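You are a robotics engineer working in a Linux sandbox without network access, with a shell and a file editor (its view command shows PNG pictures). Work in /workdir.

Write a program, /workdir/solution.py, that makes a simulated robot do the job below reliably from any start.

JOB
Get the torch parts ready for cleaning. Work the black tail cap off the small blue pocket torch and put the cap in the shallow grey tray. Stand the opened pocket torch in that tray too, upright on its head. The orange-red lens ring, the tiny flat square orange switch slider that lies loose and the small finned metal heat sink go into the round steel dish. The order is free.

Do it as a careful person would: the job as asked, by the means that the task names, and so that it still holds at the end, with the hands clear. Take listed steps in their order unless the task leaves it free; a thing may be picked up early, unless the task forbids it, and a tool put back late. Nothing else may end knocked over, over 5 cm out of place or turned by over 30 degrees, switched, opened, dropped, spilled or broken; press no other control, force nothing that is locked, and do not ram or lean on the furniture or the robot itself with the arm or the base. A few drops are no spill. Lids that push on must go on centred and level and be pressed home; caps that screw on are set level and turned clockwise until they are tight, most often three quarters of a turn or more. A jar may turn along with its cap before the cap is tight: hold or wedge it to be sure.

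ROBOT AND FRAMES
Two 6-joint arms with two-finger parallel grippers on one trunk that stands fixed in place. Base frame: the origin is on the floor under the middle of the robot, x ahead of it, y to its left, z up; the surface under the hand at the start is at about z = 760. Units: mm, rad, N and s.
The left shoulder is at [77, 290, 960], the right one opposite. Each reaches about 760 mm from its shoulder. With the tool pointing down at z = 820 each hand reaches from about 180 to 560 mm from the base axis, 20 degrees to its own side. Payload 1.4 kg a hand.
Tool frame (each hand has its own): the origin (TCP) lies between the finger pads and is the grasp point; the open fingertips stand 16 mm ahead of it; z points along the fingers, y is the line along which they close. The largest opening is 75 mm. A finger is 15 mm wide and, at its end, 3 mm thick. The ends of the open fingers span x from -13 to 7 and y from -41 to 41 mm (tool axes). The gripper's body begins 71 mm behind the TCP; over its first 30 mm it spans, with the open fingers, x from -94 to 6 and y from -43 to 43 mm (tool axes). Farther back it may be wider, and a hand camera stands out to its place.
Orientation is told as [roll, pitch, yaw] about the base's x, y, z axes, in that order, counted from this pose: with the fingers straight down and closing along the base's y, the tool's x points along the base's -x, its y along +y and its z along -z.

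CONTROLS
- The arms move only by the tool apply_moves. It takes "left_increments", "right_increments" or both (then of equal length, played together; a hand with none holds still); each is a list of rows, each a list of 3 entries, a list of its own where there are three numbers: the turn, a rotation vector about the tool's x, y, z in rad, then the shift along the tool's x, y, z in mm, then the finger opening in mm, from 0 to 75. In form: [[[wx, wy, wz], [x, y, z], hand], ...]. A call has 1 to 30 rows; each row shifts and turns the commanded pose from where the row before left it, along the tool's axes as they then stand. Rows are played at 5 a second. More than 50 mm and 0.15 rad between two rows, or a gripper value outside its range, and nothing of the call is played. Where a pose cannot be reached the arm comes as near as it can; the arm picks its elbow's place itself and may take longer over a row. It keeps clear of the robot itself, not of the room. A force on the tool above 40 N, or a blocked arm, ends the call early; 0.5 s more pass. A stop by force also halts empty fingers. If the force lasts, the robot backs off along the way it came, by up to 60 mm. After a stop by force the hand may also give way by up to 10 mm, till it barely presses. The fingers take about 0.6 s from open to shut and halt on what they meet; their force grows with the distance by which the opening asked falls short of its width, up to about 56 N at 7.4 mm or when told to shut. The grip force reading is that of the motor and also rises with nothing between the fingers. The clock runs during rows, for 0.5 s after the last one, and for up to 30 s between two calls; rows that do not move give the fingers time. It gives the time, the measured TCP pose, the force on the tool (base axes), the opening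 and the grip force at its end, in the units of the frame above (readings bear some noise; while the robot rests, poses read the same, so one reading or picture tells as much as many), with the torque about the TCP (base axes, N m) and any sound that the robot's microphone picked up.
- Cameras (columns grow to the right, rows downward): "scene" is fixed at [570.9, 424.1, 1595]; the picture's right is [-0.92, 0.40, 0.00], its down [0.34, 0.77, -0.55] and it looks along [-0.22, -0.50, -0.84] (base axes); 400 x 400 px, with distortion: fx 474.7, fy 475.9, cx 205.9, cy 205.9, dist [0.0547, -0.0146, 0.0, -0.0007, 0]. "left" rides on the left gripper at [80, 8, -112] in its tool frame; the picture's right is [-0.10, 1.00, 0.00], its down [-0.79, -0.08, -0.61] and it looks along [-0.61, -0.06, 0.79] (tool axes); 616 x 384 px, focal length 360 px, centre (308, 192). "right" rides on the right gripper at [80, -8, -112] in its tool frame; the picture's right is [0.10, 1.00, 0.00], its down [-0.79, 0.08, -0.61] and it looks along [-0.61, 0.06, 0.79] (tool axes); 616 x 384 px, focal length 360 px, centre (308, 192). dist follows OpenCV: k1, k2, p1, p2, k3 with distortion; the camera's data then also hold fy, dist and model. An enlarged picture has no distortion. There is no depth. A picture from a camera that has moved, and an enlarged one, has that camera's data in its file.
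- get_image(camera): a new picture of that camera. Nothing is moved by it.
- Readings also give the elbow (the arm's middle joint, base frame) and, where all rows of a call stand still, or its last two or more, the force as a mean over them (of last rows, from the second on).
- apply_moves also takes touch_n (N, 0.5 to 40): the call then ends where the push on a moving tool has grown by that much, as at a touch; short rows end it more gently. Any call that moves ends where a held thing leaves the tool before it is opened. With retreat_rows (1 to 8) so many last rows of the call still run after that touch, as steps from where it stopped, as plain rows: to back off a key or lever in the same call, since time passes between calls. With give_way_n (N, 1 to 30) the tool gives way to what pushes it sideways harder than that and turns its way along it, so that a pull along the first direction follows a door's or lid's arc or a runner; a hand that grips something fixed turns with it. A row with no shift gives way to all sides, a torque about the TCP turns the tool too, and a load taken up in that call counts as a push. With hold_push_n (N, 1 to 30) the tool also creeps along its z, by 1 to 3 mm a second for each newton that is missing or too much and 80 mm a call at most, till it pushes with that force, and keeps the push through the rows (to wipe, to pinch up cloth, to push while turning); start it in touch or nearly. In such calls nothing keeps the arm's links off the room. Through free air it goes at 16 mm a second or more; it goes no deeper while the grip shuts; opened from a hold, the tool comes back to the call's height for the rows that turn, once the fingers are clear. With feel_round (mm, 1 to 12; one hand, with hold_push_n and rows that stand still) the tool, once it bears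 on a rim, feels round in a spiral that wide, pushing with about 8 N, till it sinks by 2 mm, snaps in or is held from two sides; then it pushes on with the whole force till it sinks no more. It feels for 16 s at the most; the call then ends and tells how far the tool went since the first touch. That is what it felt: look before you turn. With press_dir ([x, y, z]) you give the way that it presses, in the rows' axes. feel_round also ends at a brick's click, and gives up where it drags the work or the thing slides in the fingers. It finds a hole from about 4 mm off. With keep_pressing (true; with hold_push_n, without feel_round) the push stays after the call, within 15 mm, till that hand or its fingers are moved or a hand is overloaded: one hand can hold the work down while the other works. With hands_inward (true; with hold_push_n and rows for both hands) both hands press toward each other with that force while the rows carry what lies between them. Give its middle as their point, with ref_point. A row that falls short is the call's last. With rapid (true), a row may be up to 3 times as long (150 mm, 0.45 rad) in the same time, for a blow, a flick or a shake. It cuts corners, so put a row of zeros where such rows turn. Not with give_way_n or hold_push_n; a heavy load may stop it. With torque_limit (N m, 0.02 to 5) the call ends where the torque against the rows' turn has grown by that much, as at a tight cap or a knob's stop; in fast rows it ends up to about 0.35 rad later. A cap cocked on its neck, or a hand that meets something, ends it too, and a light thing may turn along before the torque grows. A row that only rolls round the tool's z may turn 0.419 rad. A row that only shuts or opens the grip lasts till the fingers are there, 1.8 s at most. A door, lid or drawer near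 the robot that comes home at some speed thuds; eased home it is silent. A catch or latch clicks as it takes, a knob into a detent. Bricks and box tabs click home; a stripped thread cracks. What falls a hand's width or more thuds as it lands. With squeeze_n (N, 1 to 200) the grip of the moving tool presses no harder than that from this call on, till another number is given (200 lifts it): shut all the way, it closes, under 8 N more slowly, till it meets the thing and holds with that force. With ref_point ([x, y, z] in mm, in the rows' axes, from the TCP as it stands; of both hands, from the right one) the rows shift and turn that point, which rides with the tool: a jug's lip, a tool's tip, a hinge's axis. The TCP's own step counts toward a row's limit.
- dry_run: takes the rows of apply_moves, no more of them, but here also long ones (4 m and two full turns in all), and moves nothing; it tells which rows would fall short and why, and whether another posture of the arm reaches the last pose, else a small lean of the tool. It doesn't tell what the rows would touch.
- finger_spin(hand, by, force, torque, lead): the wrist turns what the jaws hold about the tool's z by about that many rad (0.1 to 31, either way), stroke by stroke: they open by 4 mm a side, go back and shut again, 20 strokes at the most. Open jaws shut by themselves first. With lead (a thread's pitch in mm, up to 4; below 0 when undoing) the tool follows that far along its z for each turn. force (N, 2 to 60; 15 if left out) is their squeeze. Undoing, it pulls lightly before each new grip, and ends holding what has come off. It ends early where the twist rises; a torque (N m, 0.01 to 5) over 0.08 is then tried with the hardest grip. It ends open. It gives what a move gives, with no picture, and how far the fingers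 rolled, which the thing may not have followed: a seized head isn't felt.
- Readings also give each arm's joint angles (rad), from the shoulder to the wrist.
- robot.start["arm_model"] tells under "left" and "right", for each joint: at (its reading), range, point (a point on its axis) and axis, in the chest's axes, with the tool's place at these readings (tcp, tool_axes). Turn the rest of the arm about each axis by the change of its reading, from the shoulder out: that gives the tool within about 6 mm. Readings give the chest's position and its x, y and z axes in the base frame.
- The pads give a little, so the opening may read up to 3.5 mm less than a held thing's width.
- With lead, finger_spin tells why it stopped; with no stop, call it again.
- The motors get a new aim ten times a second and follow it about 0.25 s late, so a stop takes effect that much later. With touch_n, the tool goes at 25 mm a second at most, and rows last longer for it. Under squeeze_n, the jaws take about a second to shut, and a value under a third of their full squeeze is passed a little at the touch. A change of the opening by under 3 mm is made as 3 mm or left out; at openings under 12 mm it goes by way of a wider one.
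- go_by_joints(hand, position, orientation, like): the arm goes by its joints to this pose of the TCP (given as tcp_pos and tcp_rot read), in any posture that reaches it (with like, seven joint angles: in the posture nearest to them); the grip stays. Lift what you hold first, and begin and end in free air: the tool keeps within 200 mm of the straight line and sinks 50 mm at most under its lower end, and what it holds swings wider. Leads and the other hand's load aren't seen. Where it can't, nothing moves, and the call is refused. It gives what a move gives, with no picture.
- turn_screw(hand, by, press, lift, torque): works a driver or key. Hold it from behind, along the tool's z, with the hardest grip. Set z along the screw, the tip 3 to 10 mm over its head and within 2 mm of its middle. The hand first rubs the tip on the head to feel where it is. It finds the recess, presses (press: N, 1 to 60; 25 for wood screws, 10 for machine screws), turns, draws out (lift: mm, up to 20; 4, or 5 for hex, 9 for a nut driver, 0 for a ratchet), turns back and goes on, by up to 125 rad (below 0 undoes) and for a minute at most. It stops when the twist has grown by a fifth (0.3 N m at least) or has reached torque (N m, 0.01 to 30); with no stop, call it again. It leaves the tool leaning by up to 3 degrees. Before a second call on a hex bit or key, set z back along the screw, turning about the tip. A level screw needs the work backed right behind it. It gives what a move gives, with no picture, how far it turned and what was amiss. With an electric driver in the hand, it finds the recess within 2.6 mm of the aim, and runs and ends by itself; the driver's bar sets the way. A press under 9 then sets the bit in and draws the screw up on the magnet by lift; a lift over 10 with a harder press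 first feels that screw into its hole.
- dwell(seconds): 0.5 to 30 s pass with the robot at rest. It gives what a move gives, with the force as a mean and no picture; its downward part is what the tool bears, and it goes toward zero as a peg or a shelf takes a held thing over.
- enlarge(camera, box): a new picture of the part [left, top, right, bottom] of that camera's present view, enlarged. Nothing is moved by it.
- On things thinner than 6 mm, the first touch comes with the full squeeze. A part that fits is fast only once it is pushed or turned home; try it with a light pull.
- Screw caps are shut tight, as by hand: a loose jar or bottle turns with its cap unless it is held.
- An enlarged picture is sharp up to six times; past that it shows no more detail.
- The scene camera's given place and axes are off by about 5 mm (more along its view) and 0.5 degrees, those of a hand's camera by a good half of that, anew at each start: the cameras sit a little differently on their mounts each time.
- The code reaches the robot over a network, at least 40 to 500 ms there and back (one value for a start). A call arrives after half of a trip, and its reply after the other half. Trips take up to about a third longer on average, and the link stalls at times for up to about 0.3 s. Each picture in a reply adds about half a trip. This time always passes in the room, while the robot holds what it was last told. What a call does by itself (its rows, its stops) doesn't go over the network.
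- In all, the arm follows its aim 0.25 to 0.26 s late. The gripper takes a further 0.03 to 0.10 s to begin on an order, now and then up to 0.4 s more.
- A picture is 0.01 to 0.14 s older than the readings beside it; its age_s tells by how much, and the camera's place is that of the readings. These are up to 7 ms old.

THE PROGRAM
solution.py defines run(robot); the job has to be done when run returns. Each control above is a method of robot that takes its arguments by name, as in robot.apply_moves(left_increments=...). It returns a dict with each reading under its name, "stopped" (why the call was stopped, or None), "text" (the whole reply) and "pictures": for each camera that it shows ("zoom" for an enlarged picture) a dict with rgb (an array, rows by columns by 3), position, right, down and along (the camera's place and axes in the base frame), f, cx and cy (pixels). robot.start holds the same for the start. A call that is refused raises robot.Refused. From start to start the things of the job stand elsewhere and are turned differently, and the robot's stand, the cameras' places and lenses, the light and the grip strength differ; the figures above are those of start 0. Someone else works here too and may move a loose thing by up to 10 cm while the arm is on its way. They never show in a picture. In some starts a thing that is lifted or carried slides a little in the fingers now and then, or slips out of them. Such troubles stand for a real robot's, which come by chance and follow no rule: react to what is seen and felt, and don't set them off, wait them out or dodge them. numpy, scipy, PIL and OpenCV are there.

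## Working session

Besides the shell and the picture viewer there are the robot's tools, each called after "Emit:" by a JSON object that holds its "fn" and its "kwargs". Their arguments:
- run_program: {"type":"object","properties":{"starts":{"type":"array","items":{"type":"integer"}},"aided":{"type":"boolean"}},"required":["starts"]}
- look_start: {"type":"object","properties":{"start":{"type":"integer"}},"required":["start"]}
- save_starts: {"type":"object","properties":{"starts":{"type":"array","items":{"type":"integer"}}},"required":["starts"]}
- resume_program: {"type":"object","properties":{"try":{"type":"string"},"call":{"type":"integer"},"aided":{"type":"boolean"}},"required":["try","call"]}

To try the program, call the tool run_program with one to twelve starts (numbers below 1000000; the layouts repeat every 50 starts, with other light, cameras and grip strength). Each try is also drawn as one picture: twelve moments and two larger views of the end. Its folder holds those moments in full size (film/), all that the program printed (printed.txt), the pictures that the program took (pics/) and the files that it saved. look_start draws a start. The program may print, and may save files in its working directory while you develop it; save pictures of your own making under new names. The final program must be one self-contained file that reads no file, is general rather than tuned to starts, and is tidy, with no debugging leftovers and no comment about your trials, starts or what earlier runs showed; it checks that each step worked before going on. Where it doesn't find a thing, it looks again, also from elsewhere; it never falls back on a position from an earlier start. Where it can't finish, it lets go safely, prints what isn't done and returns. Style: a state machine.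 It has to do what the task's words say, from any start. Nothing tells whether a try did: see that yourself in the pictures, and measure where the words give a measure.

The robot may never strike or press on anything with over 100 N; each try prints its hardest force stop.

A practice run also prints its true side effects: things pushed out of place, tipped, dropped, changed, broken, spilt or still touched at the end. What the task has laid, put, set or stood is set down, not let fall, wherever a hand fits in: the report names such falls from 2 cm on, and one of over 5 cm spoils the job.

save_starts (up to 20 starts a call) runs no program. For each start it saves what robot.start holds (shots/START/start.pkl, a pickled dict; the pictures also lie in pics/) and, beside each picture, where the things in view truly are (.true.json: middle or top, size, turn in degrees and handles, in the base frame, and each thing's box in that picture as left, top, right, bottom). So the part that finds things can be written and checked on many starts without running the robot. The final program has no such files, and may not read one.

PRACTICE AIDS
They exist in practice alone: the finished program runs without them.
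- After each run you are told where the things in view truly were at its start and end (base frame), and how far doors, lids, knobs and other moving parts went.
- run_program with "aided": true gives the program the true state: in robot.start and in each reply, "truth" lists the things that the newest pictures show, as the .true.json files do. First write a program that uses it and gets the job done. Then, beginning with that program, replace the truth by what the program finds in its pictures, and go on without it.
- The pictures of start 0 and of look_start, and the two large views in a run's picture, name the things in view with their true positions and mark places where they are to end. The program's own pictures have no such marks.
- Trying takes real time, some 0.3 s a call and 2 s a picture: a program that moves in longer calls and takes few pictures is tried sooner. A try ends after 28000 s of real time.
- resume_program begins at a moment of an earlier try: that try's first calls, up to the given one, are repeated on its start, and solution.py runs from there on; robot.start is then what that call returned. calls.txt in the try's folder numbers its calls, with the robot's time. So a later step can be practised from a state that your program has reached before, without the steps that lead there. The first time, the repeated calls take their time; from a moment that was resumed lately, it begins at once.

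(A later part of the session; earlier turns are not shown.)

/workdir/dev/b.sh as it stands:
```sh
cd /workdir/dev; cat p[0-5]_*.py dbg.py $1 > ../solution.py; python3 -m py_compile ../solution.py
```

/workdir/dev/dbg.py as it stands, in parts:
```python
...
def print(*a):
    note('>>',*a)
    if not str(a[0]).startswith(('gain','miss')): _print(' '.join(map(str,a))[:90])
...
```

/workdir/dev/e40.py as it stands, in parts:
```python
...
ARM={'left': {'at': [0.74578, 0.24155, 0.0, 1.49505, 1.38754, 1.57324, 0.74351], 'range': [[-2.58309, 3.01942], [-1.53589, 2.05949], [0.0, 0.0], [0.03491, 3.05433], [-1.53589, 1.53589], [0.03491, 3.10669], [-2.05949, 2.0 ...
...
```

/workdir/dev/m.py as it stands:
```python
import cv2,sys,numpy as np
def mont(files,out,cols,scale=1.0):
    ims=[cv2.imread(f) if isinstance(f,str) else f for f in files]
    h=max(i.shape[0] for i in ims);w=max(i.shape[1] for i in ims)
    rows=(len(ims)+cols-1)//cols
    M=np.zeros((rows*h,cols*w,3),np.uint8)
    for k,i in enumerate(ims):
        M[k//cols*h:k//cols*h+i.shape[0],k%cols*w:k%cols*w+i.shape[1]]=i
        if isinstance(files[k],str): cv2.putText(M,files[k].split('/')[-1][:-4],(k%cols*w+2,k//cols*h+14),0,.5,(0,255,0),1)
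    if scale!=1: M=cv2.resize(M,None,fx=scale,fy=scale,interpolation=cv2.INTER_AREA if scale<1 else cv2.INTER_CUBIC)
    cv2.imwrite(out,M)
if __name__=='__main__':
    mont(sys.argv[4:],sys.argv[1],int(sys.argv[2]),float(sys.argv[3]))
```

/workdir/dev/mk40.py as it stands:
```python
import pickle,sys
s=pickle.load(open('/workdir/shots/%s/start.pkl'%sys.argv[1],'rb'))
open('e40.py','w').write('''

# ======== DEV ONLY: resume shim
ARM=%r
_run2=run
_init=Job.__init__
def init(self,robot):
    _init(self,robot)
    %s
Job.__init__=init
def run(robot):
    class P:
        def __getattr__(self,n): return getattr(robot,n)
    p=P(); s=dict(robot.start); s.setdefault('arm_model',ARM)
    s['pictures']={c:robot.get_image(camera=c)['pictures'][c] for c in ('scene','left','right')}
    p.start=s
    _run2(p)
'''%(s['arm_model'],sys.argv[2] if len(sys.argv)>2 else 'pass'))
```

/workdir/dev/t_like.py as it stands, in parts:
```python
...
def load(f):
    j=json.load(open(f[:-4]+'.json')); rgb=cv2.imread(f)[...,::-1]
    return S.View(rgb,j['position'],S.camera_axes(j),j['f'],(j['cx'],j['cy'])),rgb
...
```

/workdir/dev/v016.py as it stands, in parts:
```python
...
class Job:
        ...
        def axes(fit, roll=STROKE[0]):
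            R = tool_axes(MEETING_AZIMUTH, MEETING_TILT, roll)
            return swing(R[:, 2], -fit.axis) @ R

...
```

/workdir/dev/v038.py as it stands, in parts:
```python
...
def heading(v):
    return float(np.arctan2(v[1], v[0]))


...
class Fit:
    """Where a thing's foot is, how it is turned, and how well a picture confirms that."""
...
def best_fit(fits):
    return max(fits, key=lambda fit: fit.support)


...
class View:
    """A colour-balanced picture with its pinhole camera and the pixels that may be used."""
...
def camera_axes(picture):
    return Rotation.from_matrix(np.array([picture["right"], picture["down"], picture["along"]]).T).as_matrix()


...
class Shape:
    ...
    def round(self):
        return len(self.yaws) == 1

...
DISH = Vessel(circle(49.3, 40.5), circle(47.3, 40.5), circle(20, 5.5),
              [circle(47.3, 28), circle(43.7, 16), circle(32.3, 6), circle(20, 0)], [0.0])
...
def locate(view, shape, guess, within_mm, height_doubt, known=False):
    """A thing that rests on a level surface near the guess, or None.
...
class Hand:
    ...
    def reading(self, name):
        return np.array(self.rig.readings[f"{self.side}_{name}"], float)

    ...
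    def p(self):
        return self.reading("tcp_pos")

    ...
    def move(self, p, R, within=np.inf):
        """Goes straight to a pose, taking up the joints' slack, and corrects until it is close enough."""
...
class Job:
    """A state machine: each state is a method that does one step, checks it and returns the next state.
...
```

Emit:
{"fn": "run_program", "kwargs": {"starts": [112,114,116,130,131,132,133,134,135,136,137,138], "aided": false}}

```text
start 112: the program ran to its end; ended at 448 s after 279 calls; force stops 0; side effects: none; picture: runs/039_start112/film.png
truly, at the start (base frame, mm): pocket torch middle [467.0, -78.0, 798.0], turned 162.0 degrees; parts tray top [444.0, -226.0, 764.0], turned 7.0 degrees; lens ring middle [469.0, 40.0, 765.0], turned -38.0 degrees; steel dish middle [515.0, 201.0, 781.0], turned 29.0 degrees; switch cap middle [420.0, 99.0, 761.0], turned -25.0 degrees; used heat sink middle [611.0, 226.0, 766.0], turned 158.0 degrees; torch tail cap middle [467.0, -78.0, 844.0], turned 162.0 degrees; pocket torch switch middle [472.0, -64.0, 802.0], slid to -0.0 (shut 0.0, open 6.0); parts tray middle [444.0, -226.0, 772.0], turned 7.0 degrees; treble knob middle [699.0, 102.0, 771.0], turned to 50.0 degrees (shut -135.0, open 135.0)
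truly, at the end (base frame, mm): pocket torch middle [483.0, -222.0, 802.0], turned 144.0 degrees; parts tray top [443.0, -222.0, 764.0], turned 6.0 degrees; lens ring middle [530.0, 197.0, 789.0], turned -18.0 degrees; steel dish middle [515.0, 201.0, 781.0], turned 29.0 degrees; switch cap middle [531.0, 198.0, 768.0], turned -13.0 degrees; used heat sink middle [517.0, 197.0, 775.0], turned 169.0 degrees; torch tail cap middle [392.0, -226.0, 772.0], turned 145.0 degrees; parts tray middle [443.0, -222.0, 772.0], turned 6.0 degrees; pocket torch switch middle [491.0, -210.0, 806.0], slid to -0.0 (shut 0.0, open 6.0)
truly, parts that move: pocket torch switch slides from 0 (shut) to 6 (open) mm: -0 at the start, -0 to -0 on the way, -0 at the end; treble knob turns from -135 (shut) to 135 (open) degrees: 50 at the start, 50 to 50 on the way, 50 at the end; volume knob turns from 0 (shut) to 270 (open) degrees: 70 at the start, 70 to 70 on the way, 70 at the end; bass knob turns from -135 (shut) to 135 (open) degrees: -0 at the start, -0 to -0 on the way, -0 at the end; red clip jaw turns from 0 (shut) to 14 (open) degrees: -0 at the start, -0 to -0 on the way, -0 at the end
take: the switch slider is not where it was

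start 114: the program ran to its end; ended at 438 s after 268 calls; force stops 0; side effects: none; picture: runs/039_start114/film.png
truly, at the start (base frame, mm): pocket torch middle [444.0, -108.0, 798.0], turned -100.0 degrees; parts tray top [545.0, -241.0, 764.0], turned -165.0 degrees; lens ring middle [515.0, -93.0, 765.0], turned -56.0 degrees; steel dish middle [603.0, 70.0, 781.0], turned 138.0 degrees; switch cap middle [542.0, 220.0, 761.0], turned 176.0 degrees; used heat sink middle [431.0, 207.0, 766.0], turned -17.0 degrees; torch tail cap middle [444.0, -108.0, 844.0], turned -100.0 degrees; pocket torch switch middle [429.0, -105.0, 802.0], slid to -0.0 (shut 0.0, open 6.0); parts tray middle [545.0, -241.0, 772.0], turned -165.0 degrees
truly, at the end (base frame, mm): pocket torch middle [596.0, -234.0, 802.0], turned -123.0 degrees; parts tray top [545.0, -241.0, 764.0], turned -165.0 degrees; lens ring middle [609.0, 66.0, 788.0], turned -31.0 degrees; steel dish middle [606.0, 69.0, 781.0], turned 139.0 degrees; switch cap middle [613.0, 66.0, 768.0], turned 158.0 degrees; used heat sink middle [615.0, 64.0, 776.0], turned -22.0 degrees; torch tail cap middle [504.0, -256.0, 772.0], turned -115.0 degrees; parts tray middle [545.0, -241.0, 772.0], turned -165.0 degrees; pocket torch switch middle [583.0, -226.0, 806.0], slid to -0.0 (shut 0.0, open 6.0)
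truly, parts that move: pocket torch switch slides from 0 (shut) to 6 (open) mm: -0 at the start, -0 to -0 on the way, -0 at the end; volume knob turns from 0 (shut) to 270 (open) degrees: 70 at the start, 70 to 70 on the way, 70 at the end; bass knob turns from -135 (shut) to 135 (open) degrees: -0 at the start, -0 to -0 on the way, -0 at the end; treble knob turns from -135 (shut) to 135 (open) degrees: 50 at the start, 50 to 50 on the way, 50 at the end; red clip jaw turns from 0 (shut) to 14 (open) degrees: -0 at the start, -0 to -0 on the way, -0 at the end; cell tester sliding contact slides from 0 (shut) to 12 (open) mm: 0 at the start, 0 to 0 on the way, 0 at the end

start 116: the program ran to its end; ended at 390 s after 263 calls; force stops 0; side effects: none; picture: runs/039_start116/film.png
truly, at the start (base frame, mm): pocket torch middle [523.0, -14.0, 798.0], turned 164.0 degrees; parts tray top [478.0, -221.0, 764.0], turned -15.0 degrees; lens ring middle [439.0, 23.0, 765.0], turned -26.0 degrees; steel dish middle [601.0, 132.0, 781.0], turned -96.0 degrees; switch cap middle [371.0, 235.0, 761.0], turned -138.0 degrees; used heat sink middle [420.0, 166.0, 766.0], turned 33.0 degrees; torch tail cap middle [523.0, -14.0, 844.0], turned 164.0 degrees; parts tray middle [478.0, -221.0, 772.0], turned -15.0 degrees; pocket torch switch middle [527.0, 0.0, 802.0], slid to -0.0 (shut 0.0, open 6.0)
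truly, at the end (base frame, mm): pocket torch middle [445.0, -207.0, 802.0], turned 147.0 degrees; parts tray top [477.0, -217.0, 764.0], turned -14.0 degrees; lens ring middle [603.0, 133.0, 782.0], turned 10.0 degrees; steel dish middle [607.0, 130.0, 781.0], turned -96.0 degrees; switch cap middle [626.0, 124.0, 768.0], turned 165.0 degrees; used heat sink middle [620.0, 124.0, 778.0], turned -19.0 degrees; parts tray middle [477.0, -217.0, 772.0], turned -14.0 degrees; torch tail cap middle [528.0, -232.0, 772.0], turned 136.0 degrees
truly, parts that move: pocket torch switch slides from 0 (shut) to 6 (open) mm: -0 at the start, -0 to -0 on the way, -0 at the end; volume knob turns from 0 (shut) to 270 (open) degrees: 70 at the start, 70 to 70 on the way, 70 at the end; bass knob turns from -135 (shut) to 135 (open) degrees: -0 at the start, -0 to -0 on the way, -0 at the end; treble knob turns from -135 (shut) to 135 (open) degrees: 50 at the start, 50 to 50 on the way, 50 at the end; red clip jaw turns from 0 (shut) to 14 (open) degrees: -0 at the start, -0 to -0 on the way, -0 at the end; small black clip jaw turns from 0 (shut) to 14 (open) degrees: -0 at the start, -0 to -0 on the way, -0 at the end
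take: the switch slider is not where it was

start 130: the program ran to its end; ended at 415 s after 253 calls; force stops 0; side effects: none; picture: runs/039_start130/film.png
truly, at the start (base frame, mm): pocket torch middle [466.0, -134.0, 798.0], turned -178.0 degrees; parts tray top [525.0, -348.0, 764.0], turned 7.0 degrees; lens ring middle [408.0, -57.0, 765.0], turned 13.0 degrees; steel dish middle [532.0, 87.0, 781.0], turned 105.0 degrees; switch cap middle [368.0, 153.0, 761.0], turned 33.0 degrees; used heat sink middle [524.0, 214.0, 766.0], turned -159.0 degrees; torch tail cap middle [466.0, -134.0, 844.0], turned -178.0 degrees; parts tray middle [525.0, -348.0, 772.0], turned 7.0 degrees
truly, at the end (base frame, mm): pocket torch middle [561.0, -349.0, 802.0], turned 154.0 degrees; parts tray top [525.0, -348.0, 764.0], turned 7.0 degrees; lens ring middle [545.0, 84.0, 789.0], turned 35.0 degrees; steel dish middle [533.0, 86.0, 781.0], turned 106.0 degrees; switch cap middle [544.0, 83.0, 768.0], turned -25.0 degrees; used heat sink middle [533.0, 86.0, 776.0], turned 156.0 degrees; torch tail cap middle [477.0, -355.0, 772.0], turned 151.0 degrees; parts tray middle [525.0, -348.0, 772.0], turned 7.0 degrees
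truly, parts that move: pocket torch switch slides from 0 (shut) to 6 (open) mm: -0 at the start, -0 to -0 on the way, -0 at the end; volume knob turns from 0 (shut) to 270 (open) degrees: 70 at the start, 70 to 70 on the way, 70 at the end; bass knob turns from -135 (shut) to 135 (open) degrees: -0 at the start, -0 to -0 on the way, -0 at the end; treble knob turns from -135 (shut) to 135 (open) degrees: 50 at the start, 50 to 50 on the way, 50 at the end; red clip jaw turns from 0 (shut) to 14 (open) degrees: -0 at the start, -0 to -0 on the way, -0 at the end; small black clip jaw turns from 0 (shut) to 14 (open) degrees: -0 at the start, -0 to -0 on the way, -0 at the end

start 131: the program ran to its end; ended at 457 s after 292 calls; force stops 0; side effects: wash dish was pushed out of place; picture: runs/039_start131/film.png
truly, at the start (base frame, mm): pocket torch middle [409.0, 6.0, 798.0], turned 144.0 degrees; parts tray top [508.0, -333.0, 764.0], turned 39.0 degrees; lens ring middle [389.0, 126.0, 765.0], turned 29.0 degrees; steel dish middle [542.0, 147.0, 781.0], turned -8.0 degrees; switch cap middle [498.0, 68.0, 761.0], turned 147.0 degrees; used heat sink middle [468.0, 239.0, 766.0], turned 172.0 degrees; torch tail cap middle [409.0, 6.0, 844.0], turned 144.0 degrees; pocket torch switch middle [418.0, 18.0, 802.0], slid to -0.0 (shut 0.0, open 6.0); parts tray middle [508.0, -333.0, 772.0], turned 39.0 degrees
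truly, at the end (base frame, mm): pocket torch middle [539.0, -305.0, 802.0], turned 107.0 degrees; parts tray top [511.0, -327.0, 764.0], turned 38.0 degrees; lens ring middle [583.0, 97.0, 788.0], turned 47.0 degrees; steel dish middle [571.0, 101.0, 781.0], turned 0.0 degrees; switch cap middle [583.0, 100.0, 768.0], turned 162.0 degrees; used heat sink middle [571.0, 102.0, 775.0], turned 158.0 degrees; torch tail cap middle [472.0, -353.0, 772.0], turned 94.0 degrees; parts tray middle [511.0, -327.0, 772.0], turned 38.0 degrees; pocket torch switch middle [553.0, -300.0, 806.0], slid to -0.0 (shut 0.0, open 6.0)
truly, parts that move: pocket torch switch slides from 0 (shut) to 6 (open) mm: -0 at the start, -0 to -0 on the way, -0 at the end; volume knob turns from 0 (shut) to 270 (open) degrees: 70 at the start, 70 to 70 on the way, 70 at the end; bass knob turns from -135 (shut) to 135 (open) degrees: -0 at the start, -0 to -0 on the way, -0 at the end; treble knob turns from -135 (shut) to 135 (open) degrees: 50 at the start, 50 to 50 on the way, 50 at the end; red clip jaw turns from 0 (shut) to 14 (open) degrees: -0 at the start, -0 to -0 on the way, -0 at the end; cell tester sliding contact slides from 0 (shut) to 12 (open) mm: 0 at the start, 0 to 0 on the way, 0 at the end

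start 132: the program ran to its end; ended at 419 s after 294 calls; force stops 0; side effects: none; picture: runs/039_start132/film.png
truly, at the start (base frame, mm): pocket torch middle [432.0, -148.0, 798.0], turned -143.0 degrees; parts tray top [457.0, -321.0, 764.0], turned -140.0 degrees; lens ring middle [525.0, -116.0, 765.0], turned 127.0 degrees; steel dish middle [534.0, 121.0, 781.0], turned 166.0 degrees; switch cap middle [553.0, 13.0, 761.0], turned 66.0 degrees; used heat sink middle [403.0, 74.0, 766.0], turned -81.0 degrees; torch tail cap middle [432.0, -148.0, 844.0], turned -143.0 degrees; pocket torch switch middle [423.0, -136.0, 802.0], slid to -0.0 (shut 0.0, open 6.0); parts tray middle [457.0, -321.0, 772.0], turned -140.0 degrees
truly, at the end (base frame, mm): pocket torch middle [495.0, -302.0, 802.0], turned -162.0 degrees; parts tray top [457.0, -323.0, 764.0], turned -140.0 degrees; lens ring middle [545.0, 125.0, 785.0], turned 156.0 degrees; steel dish middle [538.0, 124.0, 781.0], turned 169.0 degrees; switch cap middle [548.0, 124.0, 768.0], turned 74.0 degrees; used heat sink middle [533.0, 133.0, 773.0], turned -20.0 degrees; torch tail cap middle [433.0, -363.0, 772.0], turned -170.0 degrees; parts tray middle [457.0, -323.0, 772.0], turned -140.0 degrees; pocket torch switch middle [490.0, -287.0, 806.0], slid to -0.0 (shut 0.0, open 6.0)
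truly, parts that move: pocket torch switch slides from 0 (shut) to 6 (open) mm: -0 at the start, -0 to -0 on the way, -0 at the end; volume knob turns from 0 (shut) to 270 (open) degrees: 70 at the start, 70 to 70 on the way, 70 at the end; bass knob turns from -135 (shut) to 135 (open) degrees: -0 at the start, -0 to -0 on the way, -0 at the end; treble knob turns from -135 (shut) to 135 (open) degrees: 50 at the start, 50 to 50 on the way, 50 at the end; red clip jaw turns from 0 (shut) to 14 (open) degrees: -0 at the start, -0 to -0 on the way, -0 at the end; phone power button slides from 0 (shut) to 0 (open) mm: -0 at the start, -0 to -0 on the way, -0 at the end

start 133: the program ran to its end; ended at 374 s after 277 calls; force stops 0; side effects: none; picture: runs/039_start133/film.png
truly, at the start (base frame, mm): pocket torch middle [601.0, 8.0, 798.0], turned 171.0 degrees; parts tray top [557.0, -283.0, 764.0], turned 25.0 degrees; lens ring middle [476.0, -21.0, 765.0], turned 81.0 degrees; steel dish middle [670.0, 229.0, 781.0], turned -138.0 degrees; switch cap middle [627.0, 126.0, 761.0], turned 13.0 degrees; used heat sink middle [565.0, 216.0, 766.0], turned -56.0 degrees; torch tail cap middle [601.0, 8.0, 844.0], turned 171.0 degrees; pocket torch switch middle [603.0, 23.0, 802.0], slid to -0.0 (shut 0.0, open 6.0); parts tray middle [557.0, -283.0, 772.0], turned 25.0 degrees
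truly, at the end (base frame, mm): pocket torch middle [600.0, -257.0, 802.0], turned 144.0 degrees; parts tray top [558.0, -280.0, 764.0], turned 24.0 degrees; lens ring middle [667.0, 237.0, 783.0], turned 117.0 degrees; steel dish middle [672.0, 237.0, 781.0], turned -137.0 degrees; switch cap middle [691.0, 241.0, 768.0], turned 0.0 degrees; used heat sink middle [685.0, 230.0, 777.0], turned -10.0 degrees; torch tail cap middle [513.0, -291.0, 772.0], turned 143.0 degrees; parts tray middle [558.0, -280.0, 772.0], turned 24.0 degrees; pocket torch switch middle [609.0, -245.0, 806.0], slid to -0.0 (shut 0.0, open 6.0)
truly, parts that move: pocket torch switch slides from 0 (shut) to 6 (open) mm: -0 at the start, -0 to -0 on the way, -0 at the end; volume knob turns from 0 (shut) to 270 (open) degrees: 70 at the start, 70 to 70 on the way, 70 at the end; bass knob turns from -135 (shut) to 135 (open) degrees: -0 at the start, -0 to -0 on the way, -0 at the end; treble knob turns from -135 (shut) to 135 (open) degrees: 50 at the start, 50 to 50 on the way, 50 at the end; red clip jaw turns from 0 (shut) to 14 (open) degrees: -0 at the start, -0 to -0 on the way, -0 at the end; small black clip jaw turns from 0 (shut) to 14 (open) degrees: -0 at the start, -0 to -0 on the way, -0 at the end; cell tester sliding contact slides from 0 (shut) to 12 (open) mm: 0 at the start, 0 to 0 on the way, 0 at the end

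start 134: the program ran to its end; ended at 497 s after 281 calls; force stops 0; side effects: none; picture: runs/039_start134/film.png
truly, at the start (base frame, mm): pocket torch middle [435.0, 10.0, 798.0], turned -140.0 degrees; parts tray top [468.0, -167.0, 764.0], turned 76.0 degrees; lens ring middle [423.0, 197.0, 765.0], turned -95.0 degrees; steel dish middle [576.0, 144.0, 781.0], turned -102.0 degrees; switch cap middle [476.0, 132.0, 761.0], turned -135.0 degrees; used heat sink middle [522.0, 307.0, 766.0], turned 99.0 degrees; torch tail cap middle [435.0, 10.0, 844.0], turned -140.0 degrees; pocket torch switch middle [425.0, 21.0, 802.0], slid to -0.0 (shut 0.0, open 6.0); parts tray middle [468.0, -167.0, 772.0], turned 76.0 degrees
truly, at the end (base frame, mm): pocket torch middle [486.0, -117.0, 802.0], turned -157.0 degrees; parts tray top [468.0, -167.0, 764.0], turned 76.0 degrees; lens ring middle [588.0, 142.0, 788.0], turned -91.0 degrees; steel dish middle [577.0, 143.0, 781.0], turned -102.0 degrees; switch cap middle [588.0, 140.0, 768.0], turned 161.0 degrees; used heat sink middle [577.0, 146.0, 775.0], turned 72.0 degrees; torch tail cap middle [457.0, -198.0, 772.0], turned -176.0 degrees; parts tray middle [468.0, -167.0, 772.0], turned 76.0 degrees
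truly, parts that move: pocket torch switch slides from 0 (shut) to 6 (open) mm: -0 at the start, -0 to -0 on the way, -0 at the end; volume knob turns from 0 (shut) to 270 (open) degrees: 70 at the start, 70 to 70 on the way, 70 at the end; bass knob turns from -135 (shut) to 135 (open) degrees: -0 at the start, -0 to -0 on the way, -0 at the end; treble knob turns from -135 (shut) to 135 (open) degrees: 50 at the start, 50 to 50 on the way, 50 at the end; red clip jaw turns from 0 (shut) to 14 (open) degrees: -0 at the start, -0 to -0 on the way, -0 at the end; small black clip jaw turns from 0 (shut) to 14 (open) degrees: -0 at the start, -0 to -0 on the way, -0 at the end

start 135: the program ran to its end; ended at 338 s after 254 calls; force stops 0; side effects: none; picture: runs/039_start135/film.png
truly, at the start (base frame, mm): pocket torch middle [492.0, -82.0, 798.0], turned 129.0 degrees; parts tray top [366.0, -307.0, 764.0], turned -89.0 degrees; lens ring middle [411.0, -38.0, 765.0], turned 7.0 degrees; steel dish middle [553.0, 157.0, 781.0], turned -94.0 degrees; switch cap middle [366.0, 9.0, 761.0], turned -175.0 degrees; used heat sink middle [520.0, 264.0, 766.0], turned -166.0 degrees; parts tray middle [366.0, -307.0, 772.0], turned -89.0 degrees; torch tail cap middle [492.0, -82.0, 844.0], turned 129.0 degrees; pocket torch switch middle [504.0, -73.0, 802.0], slid to -0.0 (shut 0.0, open 6.0); stylus middle [620.0, -351.0, 764.0], turned 75.0 degrees; treble knob middle [649.0, 102.0, 771.0], turned to 50.0 degrees (shut -135.0, open 135.0); bass knob middle [654.0, 83.0, 771.0], turned to -0.0 degrees (shut -135.0, open 135.0); volume knob middle [658.0, 64.0, 771.0], turned to 70.0 degrees (shut 0.0, open 270.0); torch reflector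 middle [711.0, -207.0, 777.0], turned -58.0 degrees
truly, at the end (base frame, mm): pocket torch middle [366.0, -261.0, 802.0], turned 117.0 degrees; parts tray top [366.0, -307.0, 764.0], turned -89.0 degrees; lens ring middle [565.0, 153.0, 788.0], turned 39.0 degrees; steel dish middle [555.0, 156.0, 781.0], turned -94.0 degrees; switch cap middle [574.0, 153.0, 768.0], turned 169.0 degrees; used heat sink middle [561.0, 154.0, 775.0], turned 169.0 degrees; torch tail cap middle [370.0, -349.0, 772.0], turned 93.0 degrees; pocket torch switch middle [380.0, -254.0, 806.0], slid to -0.0 (shut 0.0, open 6.0); parts tray middle [366.0, -307.0, 772.0], turned -89.0 degrees; stylus middle [620.0, -351.0, 764.0], turned 75.0 degrees; block battery middle [605.0, -529.0, 768.0], turned 82.0 degrees
truly, parts that move: pocket torch switch slides from 0 (shut) to 6 (open) mm: -0 at the start, -0 to -0 on the way, -0 at the end; treble knob turns from -135 (shut) to 135 (open) degrees: 50 at the start, 50 to 50 on the way, 50 at the end; bass knob turns from -135 (shut) to 135 (open) degrees: -0 at the start, -0 to -0 on the way, -0 at the end; volume knob turns from 0 (shut) to 270 (open) degrees: 70 at the start, 70 to 70 on the way, 70 at the end; red clip jaw turns from 0 (shut) to 14 (open) degrees: -0 at the start, -0 to -0 on the way, -0 at the end

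start 136: the program ran to its end; ended at 361 s after 304 calls; force stops 0; side effects: none; picture: runs/039_start136/film.png
truly, at the start (base frame, mm): pocket torch middle [628.0, -127.0, 798.0], turned 58.0 degrees; parts tray top [474.0, -198.0, 764.0], turned -84.0 degrees; lens ring middle [509.0, 46.0, 765.0], turned -161.0 degrees; steel dish middle [630.0, 87.0, 781.0], turned -34.0 degrees; switch cap middle [514.0, 122.0, 761.0], turned -13.0 degrees; used heat sink middle [525.0, 386.0, 766.0], turned 75.0 degrees; parts tray middle [474.0, -198.0, 772.0], turned -84.0 degrees; torch tail cap middle [628.0, -127.0, 844.0], turned 58.0 degrees
truly, at the end (base frame, mm): pocket torch middle [475.0, -161.0, 802.0], turned 60.0 degrees; parts tray top [474.0, -198.0, 764.0], turned -84.0 degrees; lens ring middle [627.0, 78.0, 785.0], turned -144.0 degrees; steel dish middle [636.0, 84.0, 781.0], turned -30.0 degrees; switch cap middle [649.0, 70.0, 768.0], turned -25.0 degrees; used heat sink middle [639.0, 75.0, 776.0], turned 74.0 degrees; torch tail cap middle [475.0, -247.0, 772.0], turned 48.0 degrees; parts tray middle [474.0, -198.0, 772.0], turned -84.0 degrees; pocket torch switch middle [488.0, -168.0, 806.0], slid to -0.0 (shut 0.0, open 6.0)
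truly, parts that move: red clip jaw turns from 0 (shut) to 14 (open) degrees: -0 at the start, -0 to -0 on the way, -0 at the end; pocket torch switch slides from 0 (shut) to 6 (open) mm: -0 at the start, -0 to -0 on the way, -0 at the end; volume knob turns from 0 (shut) to 270 (open) degrees: 70 at the start, 70 to 70 on the way, 70 at the end; bass knob turns from -135 (shut) to 135 (open) degrees: -0 at the start, -0 to -0 on the way, -0 at the end; treble knob turns from -135 (shut) to 135 (open) degrees: 50 at the start, 50 to 50 on the way, 50 at the end; small black clip jaw turns from 0 (shut) to 14 (open) degrees: -0 at the start, -0 to -0 on the way, -0 at the end; phone power button slides from 0 (shut) to 0 (open) mm: -0 at the start, -0 to -0 on the way, -0 at the end; phone volume down button slides from 0 (shut) to 0 (open) mm: -0 at the start, -0 to -0 on the way, -0 at the end
take: the lens ring is not where it was

start 137: the program ran to its end; ended at 381 s after 292 calls; force stops 0; side effects: none; picture: runs/039_start137/film.png
truly, at the start (base frame, mm): pocket torch middle [341.0, -55.0, 798.0], turned 166.0 degrees; parts tray top [477.0, -221.0, 764.0], turned -66.0 degrees; lens ring middle [414.0, 116.0, 765.0], turned -87.0 degrees; steel dish middle [513.0, 225.0, 781.0], turned 7.0 degrees; switch cap middle [427.0, 214.0, 761.0], turned -165.0 degrees; used heat sink middle [370.0, 264.0, 766.0], turned -114.0 degrees; torch tail cap middle [341.0, -55.0, 844.0], turned 166.0 degrees; pocket torch switch middle [345.0, -40.0, 802.0], slid to -0.0 (shut 0.0, open 6.0); parts tray middle [477.0, -221.0, 772.0], turned -66.0 degrees; treble knob middle [649.0, 152.0, 771.0], turned to 50.0 degrees (shut -135.0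, open 135.0); bass knob middle [654.0, 133.0, 771.0], turned to -0.0 degrees (shut -135.0, open 135.0); volume knob middle [658.0, 114.0, 771.0], turned to 70.0 degrees (shut 0.0, open 270.0); stylus middle [620.0, -301.0, 764.0], turned 75.0 degrees; amplifier middle [707.0, 145.0, 770.0], turned 102.0 degrees
truly, at the end (base frame, mm): pocket torch middle [464.0, -182.0, 802.0], turned 151.0 degrees; parts tray top [477.0, -221.0, 764.0], turned -66.0 degrees; lens ring middle [526.0, 220.0, 787.0], turned -66.0 degrees; steel dish middle [513.0, 225.0, 781.0], turned 7.0 degrees; switch cap middle [523.0, 220.0, 768.0], turned 168.0 degrees; used heat sink middle [509.0, 227.0, 775.0], turned -104.0 degrees; torch tail cap middle [498.0, -261.0, 772.0], turned 122.0 degrees; parts tray middle [477.0, -221.0, 772.0], turned -66.0 degrees; pocket torch switch middle [471.0, -169.0, 806.0], slid to -0.0 (shut 0.0, open 6.0); block battery middle [605.0, -479.0, 768.0], turned 82.0 degrees
truly, parts that move: pocket torch switch slides from 0 (shut) to 6 (open) mm: -0 at the start, -0 to -0 on the way, -0 at the end; treble knob turns from -135 (shut) to 135 (open) degrees: 50 at the start, 50 to 50 on the way, 50 at the end; bass knob turns from -135 (shut) to 135 (open) degrees: -0 at the start, -0 to -0 on the way, -0 at the end; volume knob turns from 0 (shut) to 270 (open) degrees: 70 at the start, 70 to 70 on the way, 70 at the end; red clip jaw turns from 0 (shut) to 14 (open) degrees: -0 at the start, -0 to -0 on the way, -0 at the end
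take: the switch slider is not where it was

start 138: the program ran to its end; ended at 397 s after 309 calls; force stops 0; side effects: none; picture: runs/039_start138/film.png
truly, at the start (base frame, mm): pocket torch middle [624.0, -113.0, 798.0], turned -42.0 degrees; parts tray top [514.0, -266.0, 764.0], turned 80.0 degrees; lens ring middle [473.0, 83.0, 765.0], turned 36.0 degrees; steel dish middle [597.0, 152.0, 781.0], turned 114.0 degrees; switch cap middle [530.0, 314.0, 761.0], turned 30.0 degrees; used heat sink middle [476.0, 355.0, 766.0], turned 176.0 degrees; parts tray middle [514.0, -266.0, 772.0], turned 80.0 degrees; torch tail cap middle [624.0, -113.0, 844.0], turned -42.0 degrees; pocket torch switch middle [614.0, -124.0, 802.0], slid to -0.0 (shut 0.0, open 6.0)
truly, at the end (base frame, mm): pocket torch middle [515.0, -220.0, 802.0], turned -52.0 degrees; parts tray top [514.0, -266.0, 764.0], turned 80.0 degrees; lens ring middle [598.0, 145.0, 784.0], turned 50.0 degrees; steel dish middle [603.0, 148.0, 781.0], turned 117.0 degrees; used heat sink middle [613.0, 139.0, 777.0], turned 164.0 degrees; torch tail cap middle [500.0, -313.0, 772.0], turned -62.0 degrees; pocket torch switch middle [503.0, -229.0, 806.0], slid to -0.0 (shut 0.0, open 6.0); parts tray middle [514.0, -266.0, 772.0], turned 80.0 degrees
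truly, parts that move: pocket torch switch slides from 0 (shut) to 6 (open) mm: -0 at the start, -0 to -0 on the way, -0 at the end; red clip jaw turns from 0 (shut) to 14 (open) degrees: -0 at the start, -0 to -0 on the way, -0 at the end; volume knob turns from 0 (shut) to 270 (open) degrees: 70 at the start, 70 to 70 on the way, 70 at the end; bass knob turns from -135 (shut) to 135 (open) degrees: -0 at the start, -0 to -0 on the way, -0 at the end; treble knob turns from -135 (shut) to 135 (open) degrees: 50 at the start, 50 to 50 on the way, 50 at the end; small black clip jaw turns from 0 (shut) to 14 (open) degrees: -0 at the start, -0 to -0 on the way, -0 at the end
```

```bash
cd /workdir/dev; cat > handpics.py <<'E'
import glob,json,sys
d='/workdir/runs/%s/pics/'%sys.argv[1]
sc=json.load(open(sorted(glob.glob(d+'*_scene.json'))[0]))['position']
out=[]
for f in sorted(glob.glob(d+'*.png')):
    j=json.load(open(f[:-4]+'.json'))
    if abs(j['position'][2]-sc[2])>3 or 'scene' in f: out.append(f.split('/')[-1][:-4].replace('_zoom','')+('' if 'scene' in f or len(sys.argv)<3 else str([round(v) for v in j['position']]).replace(' ','')))
print(*out)
E
python3 handpics.py 039_start131 1; ls ../runs/039_start131/film; cat mv.py
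```

```text
000_left[173,111,1136] 000_right[169,-118,1138] 000_scene 001[173,111,1136] 002[169,-118,1138] 006_scene 020[272,-120,973] 022[316,-87,936] 027[322,-81,904] 034[410,-194,877] 037[511,175,908] 039[510,128,862] 041[516,102,849] 048[382,-260,897] 051[348,-128,1026] 053[364,-120,1011] 060[363,-110,997] 064[363,-110,998] 073[366,-108,997] 076[366,-114,1000] 086[370,-115,998] 089[371,-118,999] 096[467,-248,1000] 100[341,-323,1024] 103[373,-351,929] 111[375,-353,915] 117[388,-244,906] 121[396,-202,892] 123[412,-178,882] 131[341,-343,1018] 132[341,-343,1018] 135[408,-312,946] 136[408,-312,946] 146[412,-310,926] 149_scene 169[361,138,985] 172[410,138,881] 176[413,134,863] 182[394,199,1005] 185[468,150,919] 195[389,196,1013] 196[389,196,1013] 198_scene 218[313,265,985] 220[345,268,897] 227[360,265,862] 232[406,171,1003] 234[455,157,918] 244[404,173,1002] 245[404,173,1002] 248_scene 275[264,212,984] 277[294,208,896] 284[305,203,863] 289[406,168,1002] 291[459,163,911] 300[404,174,1002] 301[404,174,1002] 303_scene
00_0s.png
01_28s.png
02_53s.png
03_77s.png
04_106s.png
05_138s.png
06_179s.png
07_222s.png
08_276s.png
09_339s.png
10_398s.png
11_457s.png
# when did a vessel move: mv.py run_dir name
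from rp import *
from sysid import pose
def moved(d,name):
    L=log(d);last=None
    for n,(c,k,r) in enumerate(L,1):
        t=[t for t in r.get('truth') or [] if t['name']==name and 'centre' in t]
        if not t: continue
        p=np.array(t[0]['centre'],float)
        if last is not None and np.linalg.norm(p-last)>1.5:
            h='left' if 'left_increments' in k else 'right'
            if c=='apply_moves':
                q,R=pose(r,h);q0=[pose(x[2],h)[0] for x in L[:n-1] if 'left_tcp_pos' in x[2]][-1]
                print(d[-11:],name[-4:],n,'moved',p-last,h,'hand-v',(q-p).round(0),'step',(q-q0).round(0),'lean %.0f'%np.degrees(np.arccos(-R[2,2])),'op',r[h+'_opening'],'push' if 'hold_push_n' in k else '')
            else: print(d[-11:],name[-4:],n,'moved',p-last,c)
        last=p
for d in sorted(glob.glob(f'/workdir/runs/{sys.argv[1]}_*')):
    for name in ('steel dish','parts tray'): moved(d,name)
```

View /workdir/runs/039_start131/film.png

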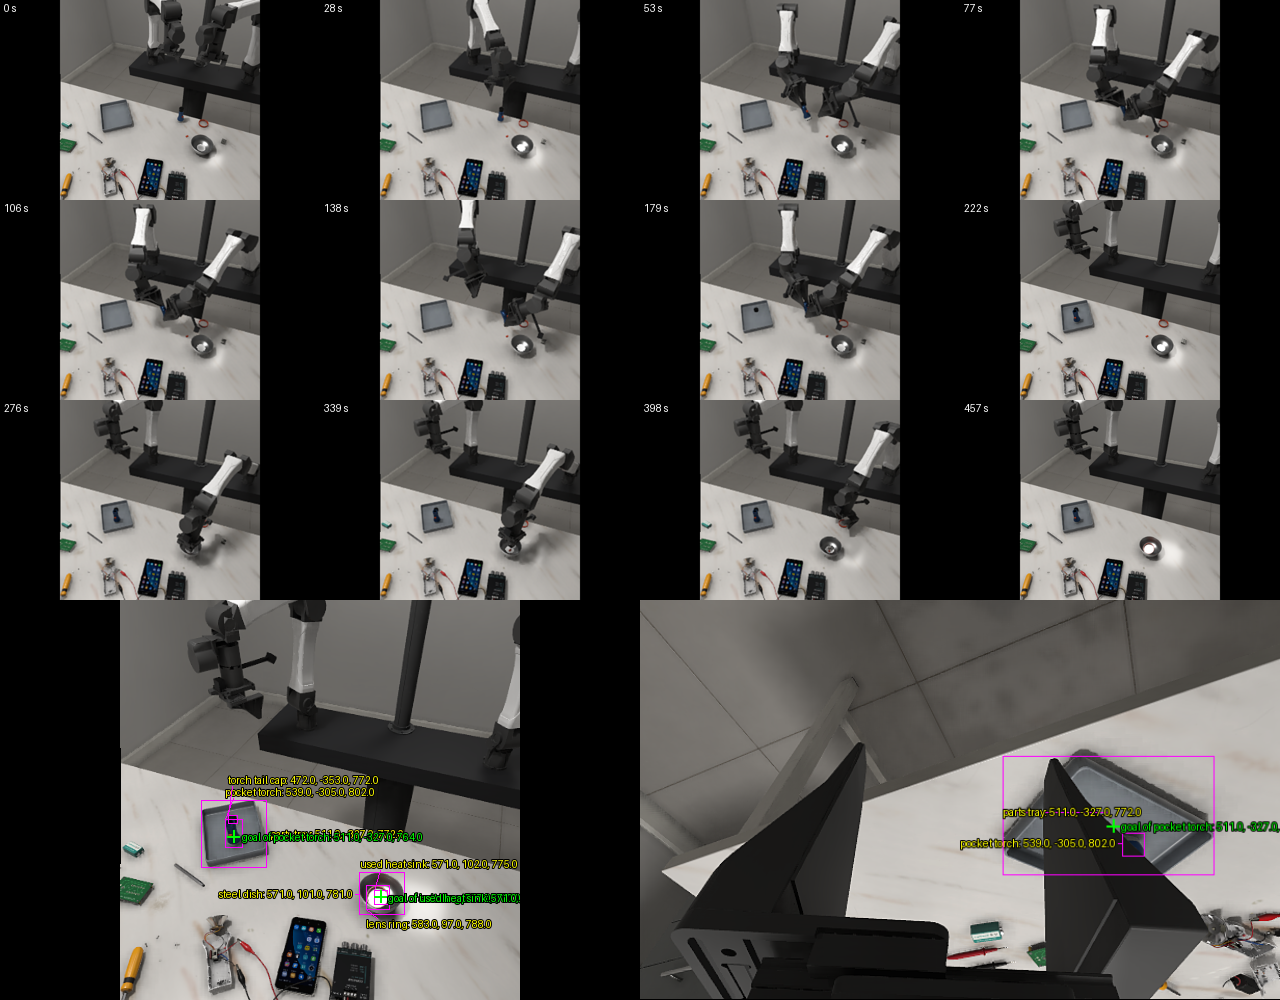

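```bash
cd /workdir/dev && P=../runs/039_start131/pics; python3 m.py /tmp/a.png 3 0.62 $P/169_zoom.png $P/172_zoom.png $P/176_zoom.png $P/182_zoom.png $P/185_zoom.png $P/195_zoom.png; grep -B1 get_image ../runs/039_start131/calls.txt | awk '{printf "%s | ", $0} END{print ""}'
```

```text
4 10.0 s apply_moves | 5 10.6 s get_image | -- | 122 221.4 s apply_moves | 123 221.9 s get_image | -- | 167 288.8 s apply_moves | 168 289.2 s get_image | -- | 213 357.9 s apply_moves | 214 358.3 s get_image | -- | 265 429.9 s apply_moves | 266 430.2 s get_image | 
```

View /tmp/a.png

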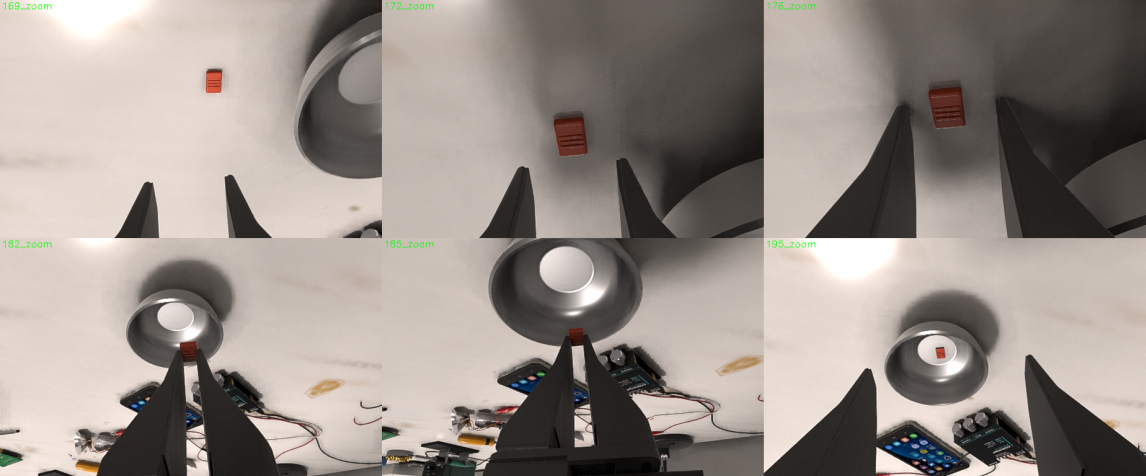

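Emit:
{"fn": "save_starts", "kwargs": {"starts": [131]}}

```text
shots/131: start.pkl, pics/000_scene.true.json, pics/000_right.true.json, pics/000_left.true.json
```

```bash
cd /workdir/dev && sed -n 136,168p ../runs/039_start131/calls.txt | awk '{printf "%s %s %s| ", $1,$2,substr($4,1,3)} END{print ""}'; python3 - <<'E'
from rp import *
import json
from PIL import Image
d='/workdir/runs/039_start131/pics/'
for n in (169,182,185,195,232,234,244,289,300):
    j=json.load(open(d+'%03d_zoom.json'%n)); rgb=np.array(Image.open(d+'%03d_zoom.png'%n))[...,:3]
    v=View(rgb,j['position'],camera_axes(j),j['f'],(j['cx'],j['cy']))
    fs=[f for f in (locate(v,DISH,Fit(g),50,6.0,True) for g in ([542,147,760],[571,101,760])) if f]
    f=fs and best_fit(fs)
    print(n,'cam',np.round(v.eye),'az %.0f'%np.degrees(heading(v.axes[:,2])),f and (f.p.round(0),round(f.support,2)))
E
python3 mk40.py 131 "self.torch=OPEN_TORCH; self.placed={CAP,OPEN_TORCH}"; sh b.sh e40.py
```

```text
136 235.9 enl| 137 236.7 enl| 138 237.5 enl| 139 238.2 enl| 140 239.1 enl| 141 244.8 app| 142 245.2 enl| 143 247.9 app| 144 248.3 enl| 145 250.2 app| 146 251.6 app| 147 253.5 app| 148 253.8 enl| 149 256.4 app| 150 258.2 app| 151 260.4 app| 152 262.2 app| 153 262.7 enl| 154 265.7 app| 155 267.1 app| 156 267.4 enl| 157 269.4 app| 158 270.7 app| 159 272.6 app| 160 274.6 app| 161 276.1 app| 162 278.2 app| 163 280.2 app| 164 282.9 app| 165 283.3 enl| 166 284.1 enl| 167 288.8 app| 168 289.2 get| 
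169 cam [361. 138. 985.] az -31 (array([542., 151., 753.]), 0.8)
182 cam [ 394.  199. 1005.] az -23 (array([571., 105., 755.]), 0.75)
185 cam [468. 150. 919.] az -22 (array([571., 100., 759.]), 0.79)
195 cam [ 389.  196. 1013.] az -23 (array([570., 105., 755.]), 0.87)
232 cam [ 406.  171. 1003.] az -26 (array([570., 102., 754.]), 0.86)
234 cam [455. 157. 918.] az -26 (array([572., 102., 758.]), 0.74)
244 cam [ 404.  173. 1002.] az -27 (array([569., 103., 755.]), 0.83)
289 cam [ 406.  168. 1002.] az -26 (array([572., 104., 753.]), 0.78)
300 cam [ 404.  174. 1002.] az -27 (array([570., 103., 755.]), 0.81)
```

Emit:
{"fn": "resume_program", "kwargs": {"try": "039_start131", "call": 122, "aided": true}}

```text
start 131: the program ran to its end; ended at 460 s after 176 calls; force stops 0; side effects: wash dish was pushed out of place; picture: runs/041_start131/film.png
truly, at the start (base frame, mm): pocket torch middle [409.0, 6.0, 798.0], turned 144.0 degrees; parts tray top [508.0, -333.0, 764.0], turned 39.0 degrees; lens ring middle [389.0, 126.0, 765.0], turned 29.0 degrees; steel dish middle [542.0, 147.0, 781.0], turned -8.0 degrees; switch cap middle [498.0, 68.0, 761.0], turned 147.0 degrees; used heat sink middle [468.0, 239.0, 766.0], turned 172.0 degrees; torch tail cap middle [409.0, 6.0, 844.0], turned 144.0 degrees; pocket torch switch middle [418.0, 18.0, 802.0], slid to -0.0 (shut 0.0, open 6.0); parts tray middle [508.0, -333.0, 772.0], turned 39.0 degrees
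truly, at the end (base frame, mm): pocket torch middle [539.0, -305.0, 802.0], turned 107.0 degrees; lens ring middle [582.0, 99.0, 787.0], turned 40.0 degrees; steel dish middle [573.0, 102.0, 781.0], turned 2.0 degrees; used heat sink middle [570.0, 106.0, 775.0], turned 157.0 degrees; torch tail cap middle [472.0, -353.0, 772.0], turned 94.0 degrees; parts tray middle [511.0, -327.0, 772.0], turned 38.0 degrees; sponge middle [520.0, 650.0, 776.0]
truly, parts that move: pocket torch switch slides from 0 (shut) to 6 (open) mm: -0 at the start, -0 to -0 on the way, -0 at the end; volume knob turns from 0 (shut) to 270 (open) degrees: 70 at the start, 70 to 70 on the way, 70 at the end; bass knob turns from -135 (shut) to 135 (open) degrees: -0 at the start, -0 to -0 on the way, -0 at the end; treble knob turns from -135 (shut) to 135 (open) degrees: 50 at the start, 50 to 50 on the way, 50 at the end; red clip jaw turns from 0 (shut) to 14 (open) degrees: -0 at the start, -0 to -0 on the way, -0 at the end
```

```bash
cd /workdir/dev && python3 mv.py 041; cut -c1-150 ../runs/041_start131/trace.txt | sed 's/array//g; s/[][(),]//g; s/  */ /g' | awk '/== take switch/{f=1} f' | head -24; python3 - <<'E'
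import pickle,numpy as np
s=pickle.load(open('/workdir/shots/131/start.pkl','rb'))
print(s['arm_model']['left'])
E
```

```text
41_start131 dish 23 moved [ 25. -45.   1.] left hand-v [-72. -28.  13.] step [  44.   -9. -102.] lean 15 op 24.1 
41_start131 dish 24 moved [ 1. -1. -1.] enlarge
20 == take switch slider
20 way left 486.1 63.9 759.9 az -27 2 lean 15 op 24 gap 14 9 0
21 l 22 450.8 82.7 896.8 F -8.0 5.6 -1.6 op 24.1 0.0 247.6 
22 see slider 502.7 69.9 747.5 'd' 16.6 6. -12.4 7.3 -2.8 -32 0.97
23 l 7 495.1 73.6 794.6 F -4.9 1.0 1.1 op 24.1 0.1 250.6 
24 see slider 503.2 69.1 753.8 'd' 0.5 -0.7 6.4 2. -1.5 -32 0.99
25 l 2 500.4 71.4 781.1 F -5.7 3.5 0.4 op 24.1 0.0 252.8 
26 l 2 499.7 71.7 776.9 F 0.3 -0.7 2.1 op 24.1 0.0 254.1 
27 l 5 499.6 71.4 775.7 F -0.1 0.3 4.5 op 24.1 0.1 256.2 push 
28 see slider 501.4 68.4 755.8 'd' -1.8 -0.8 -3.2 0.5 -0.2 -32 0.97
29 l 2 499.6 70.5 775.9 F -5.3 2.4 5.1 op 8.1 24.6 259.0 
30 l 4 497.9 71.7 805.1 F 0.1 -0.7 -1.7 op 8.1 23.8 260.7 
30 == put switch slider
30 way left 537.8 141.1 766.5 az -18 0 lean 25 op 17 gap 14 None
31 l 6 479.7 85.5 895. F 7.4 -3.1 -0.8 op 8.1 24.2 262.9 
32 l 4 490.7 155.4 917.8 F 9.4 -4.5 1.4 op 8.1 24.8 264.6 
33 see dish 569.4 109.5 757.4 'd' 39.2 -34.1 -2.6 2.7 -0.7 0 0.83
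34 l 5 572.8 116.2 855. F -8.3 3.7 -0.6 op 8.1 24.2 267.4 
35 l 2 571.3 110.3 838.6 F -12.3 6.7 -0.8 op 8.1 23.9 268.8 
36 see dish 570.8 103.2 758.7 'd' 1.4 -6.3 1.3 2.7 -0.1 0 0.84
37 l 3 574.4 104.7 810.6 F -3.9 2.0 1.4 op 8.1 23.6 271.1 
38 l 2 573.5 104.5 807.4 F -0.2 0.9 1.3 op 8.1 24.0 272.4 
39 l 2 573.2 104.3 792.4 F 0.3 0.5 1.5 op 8.1 24.1 273.7 
40 l 5 573.1 104.2 782.3 F -1.3 0.3 4.3 op 8.1 24.2 275.7 push 
{'at': [0.69534, 0.15219, 0.0, 1.48458, 1.5043, 1.56451, 0.6922], 'range': [[-2.58309, 3.01942], [-1.53589, 2.05949], [0.0, 0.0], [0.03491, 3.05433], [-1.53589, 1.53589], [0.03491, 3.10669], [-2.05949, 2.05949]], 'point': [[60.0, 300.0, -40.9], [75.3, 287.2, 0.0], [75.3, 287.2, 0.0], [106.1, 261.5, 260.9], [296.8, 102.4, 304.7], [327.2, 77.1, 230.7], [296.7, 102.2, 195.4]], 'axis': [[0.0, 0.0, -1.0], [0.6407, 0.7678, 0.0], [0.0, 0.0, 0.0], [0.6407, 0.7678, 0.0], [0.6407, 0.7678, 0.0], [0.7678, -0.6407, 0.0005], [0.0036, 0.0051, 1.0]], 'slides': [False, False, False, False, False, False, False], 'tcp': [252.3, 101.7, 64.5], 'tool_axes': [[-1.0, 0.0032, 0.0036], [0.0032, 1.0, -0.0051], [-0.0036, -0.0051, -1.0]]}
```

```bash
cd /workdir/dev && cat > e41.py <<'E'

_r=run
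def run(robot):
    import pickle
    class P:
        def __getattr__(self,n): return getattr(robot,n)
    p=P(); s=dict(robot.start); s.setdefault('arm_model',ARM)
    s['pictures']={c:robot.get_image(camera=c)['pictures'][c] for c in ('scene','left','right')}
    p.start=s
    j=Job(p); h=j.left; p0,R=h.pose; goal=np.array([495,74,795.])
    def dish():
        r=robot.get_image(camera='scene')
        return [t['centre'] for t in r['truth'] if t['name']=='steel dish']
    _print(h.p,dish())
    for k in range(1,9):
        h.run([(p0+(goal-p0)*k/8,R)])
        _print(h.p.round(),h.reading('force'),dish())
    h.move(p0,R); _print(dish())
E
python3 - <<'E'
s=open('/workdir/dev/e40.py').read()
arm=[l for l in s.split('\n') if l.startswith('ARM=')][0]
t=open('/workdir/dev/e41.py').read()
open('/workdir/dev/e41.py','w').write('\n'+arm+'\n'+t)
E
sh b.sh e41.py
```

```text
(no output)
```

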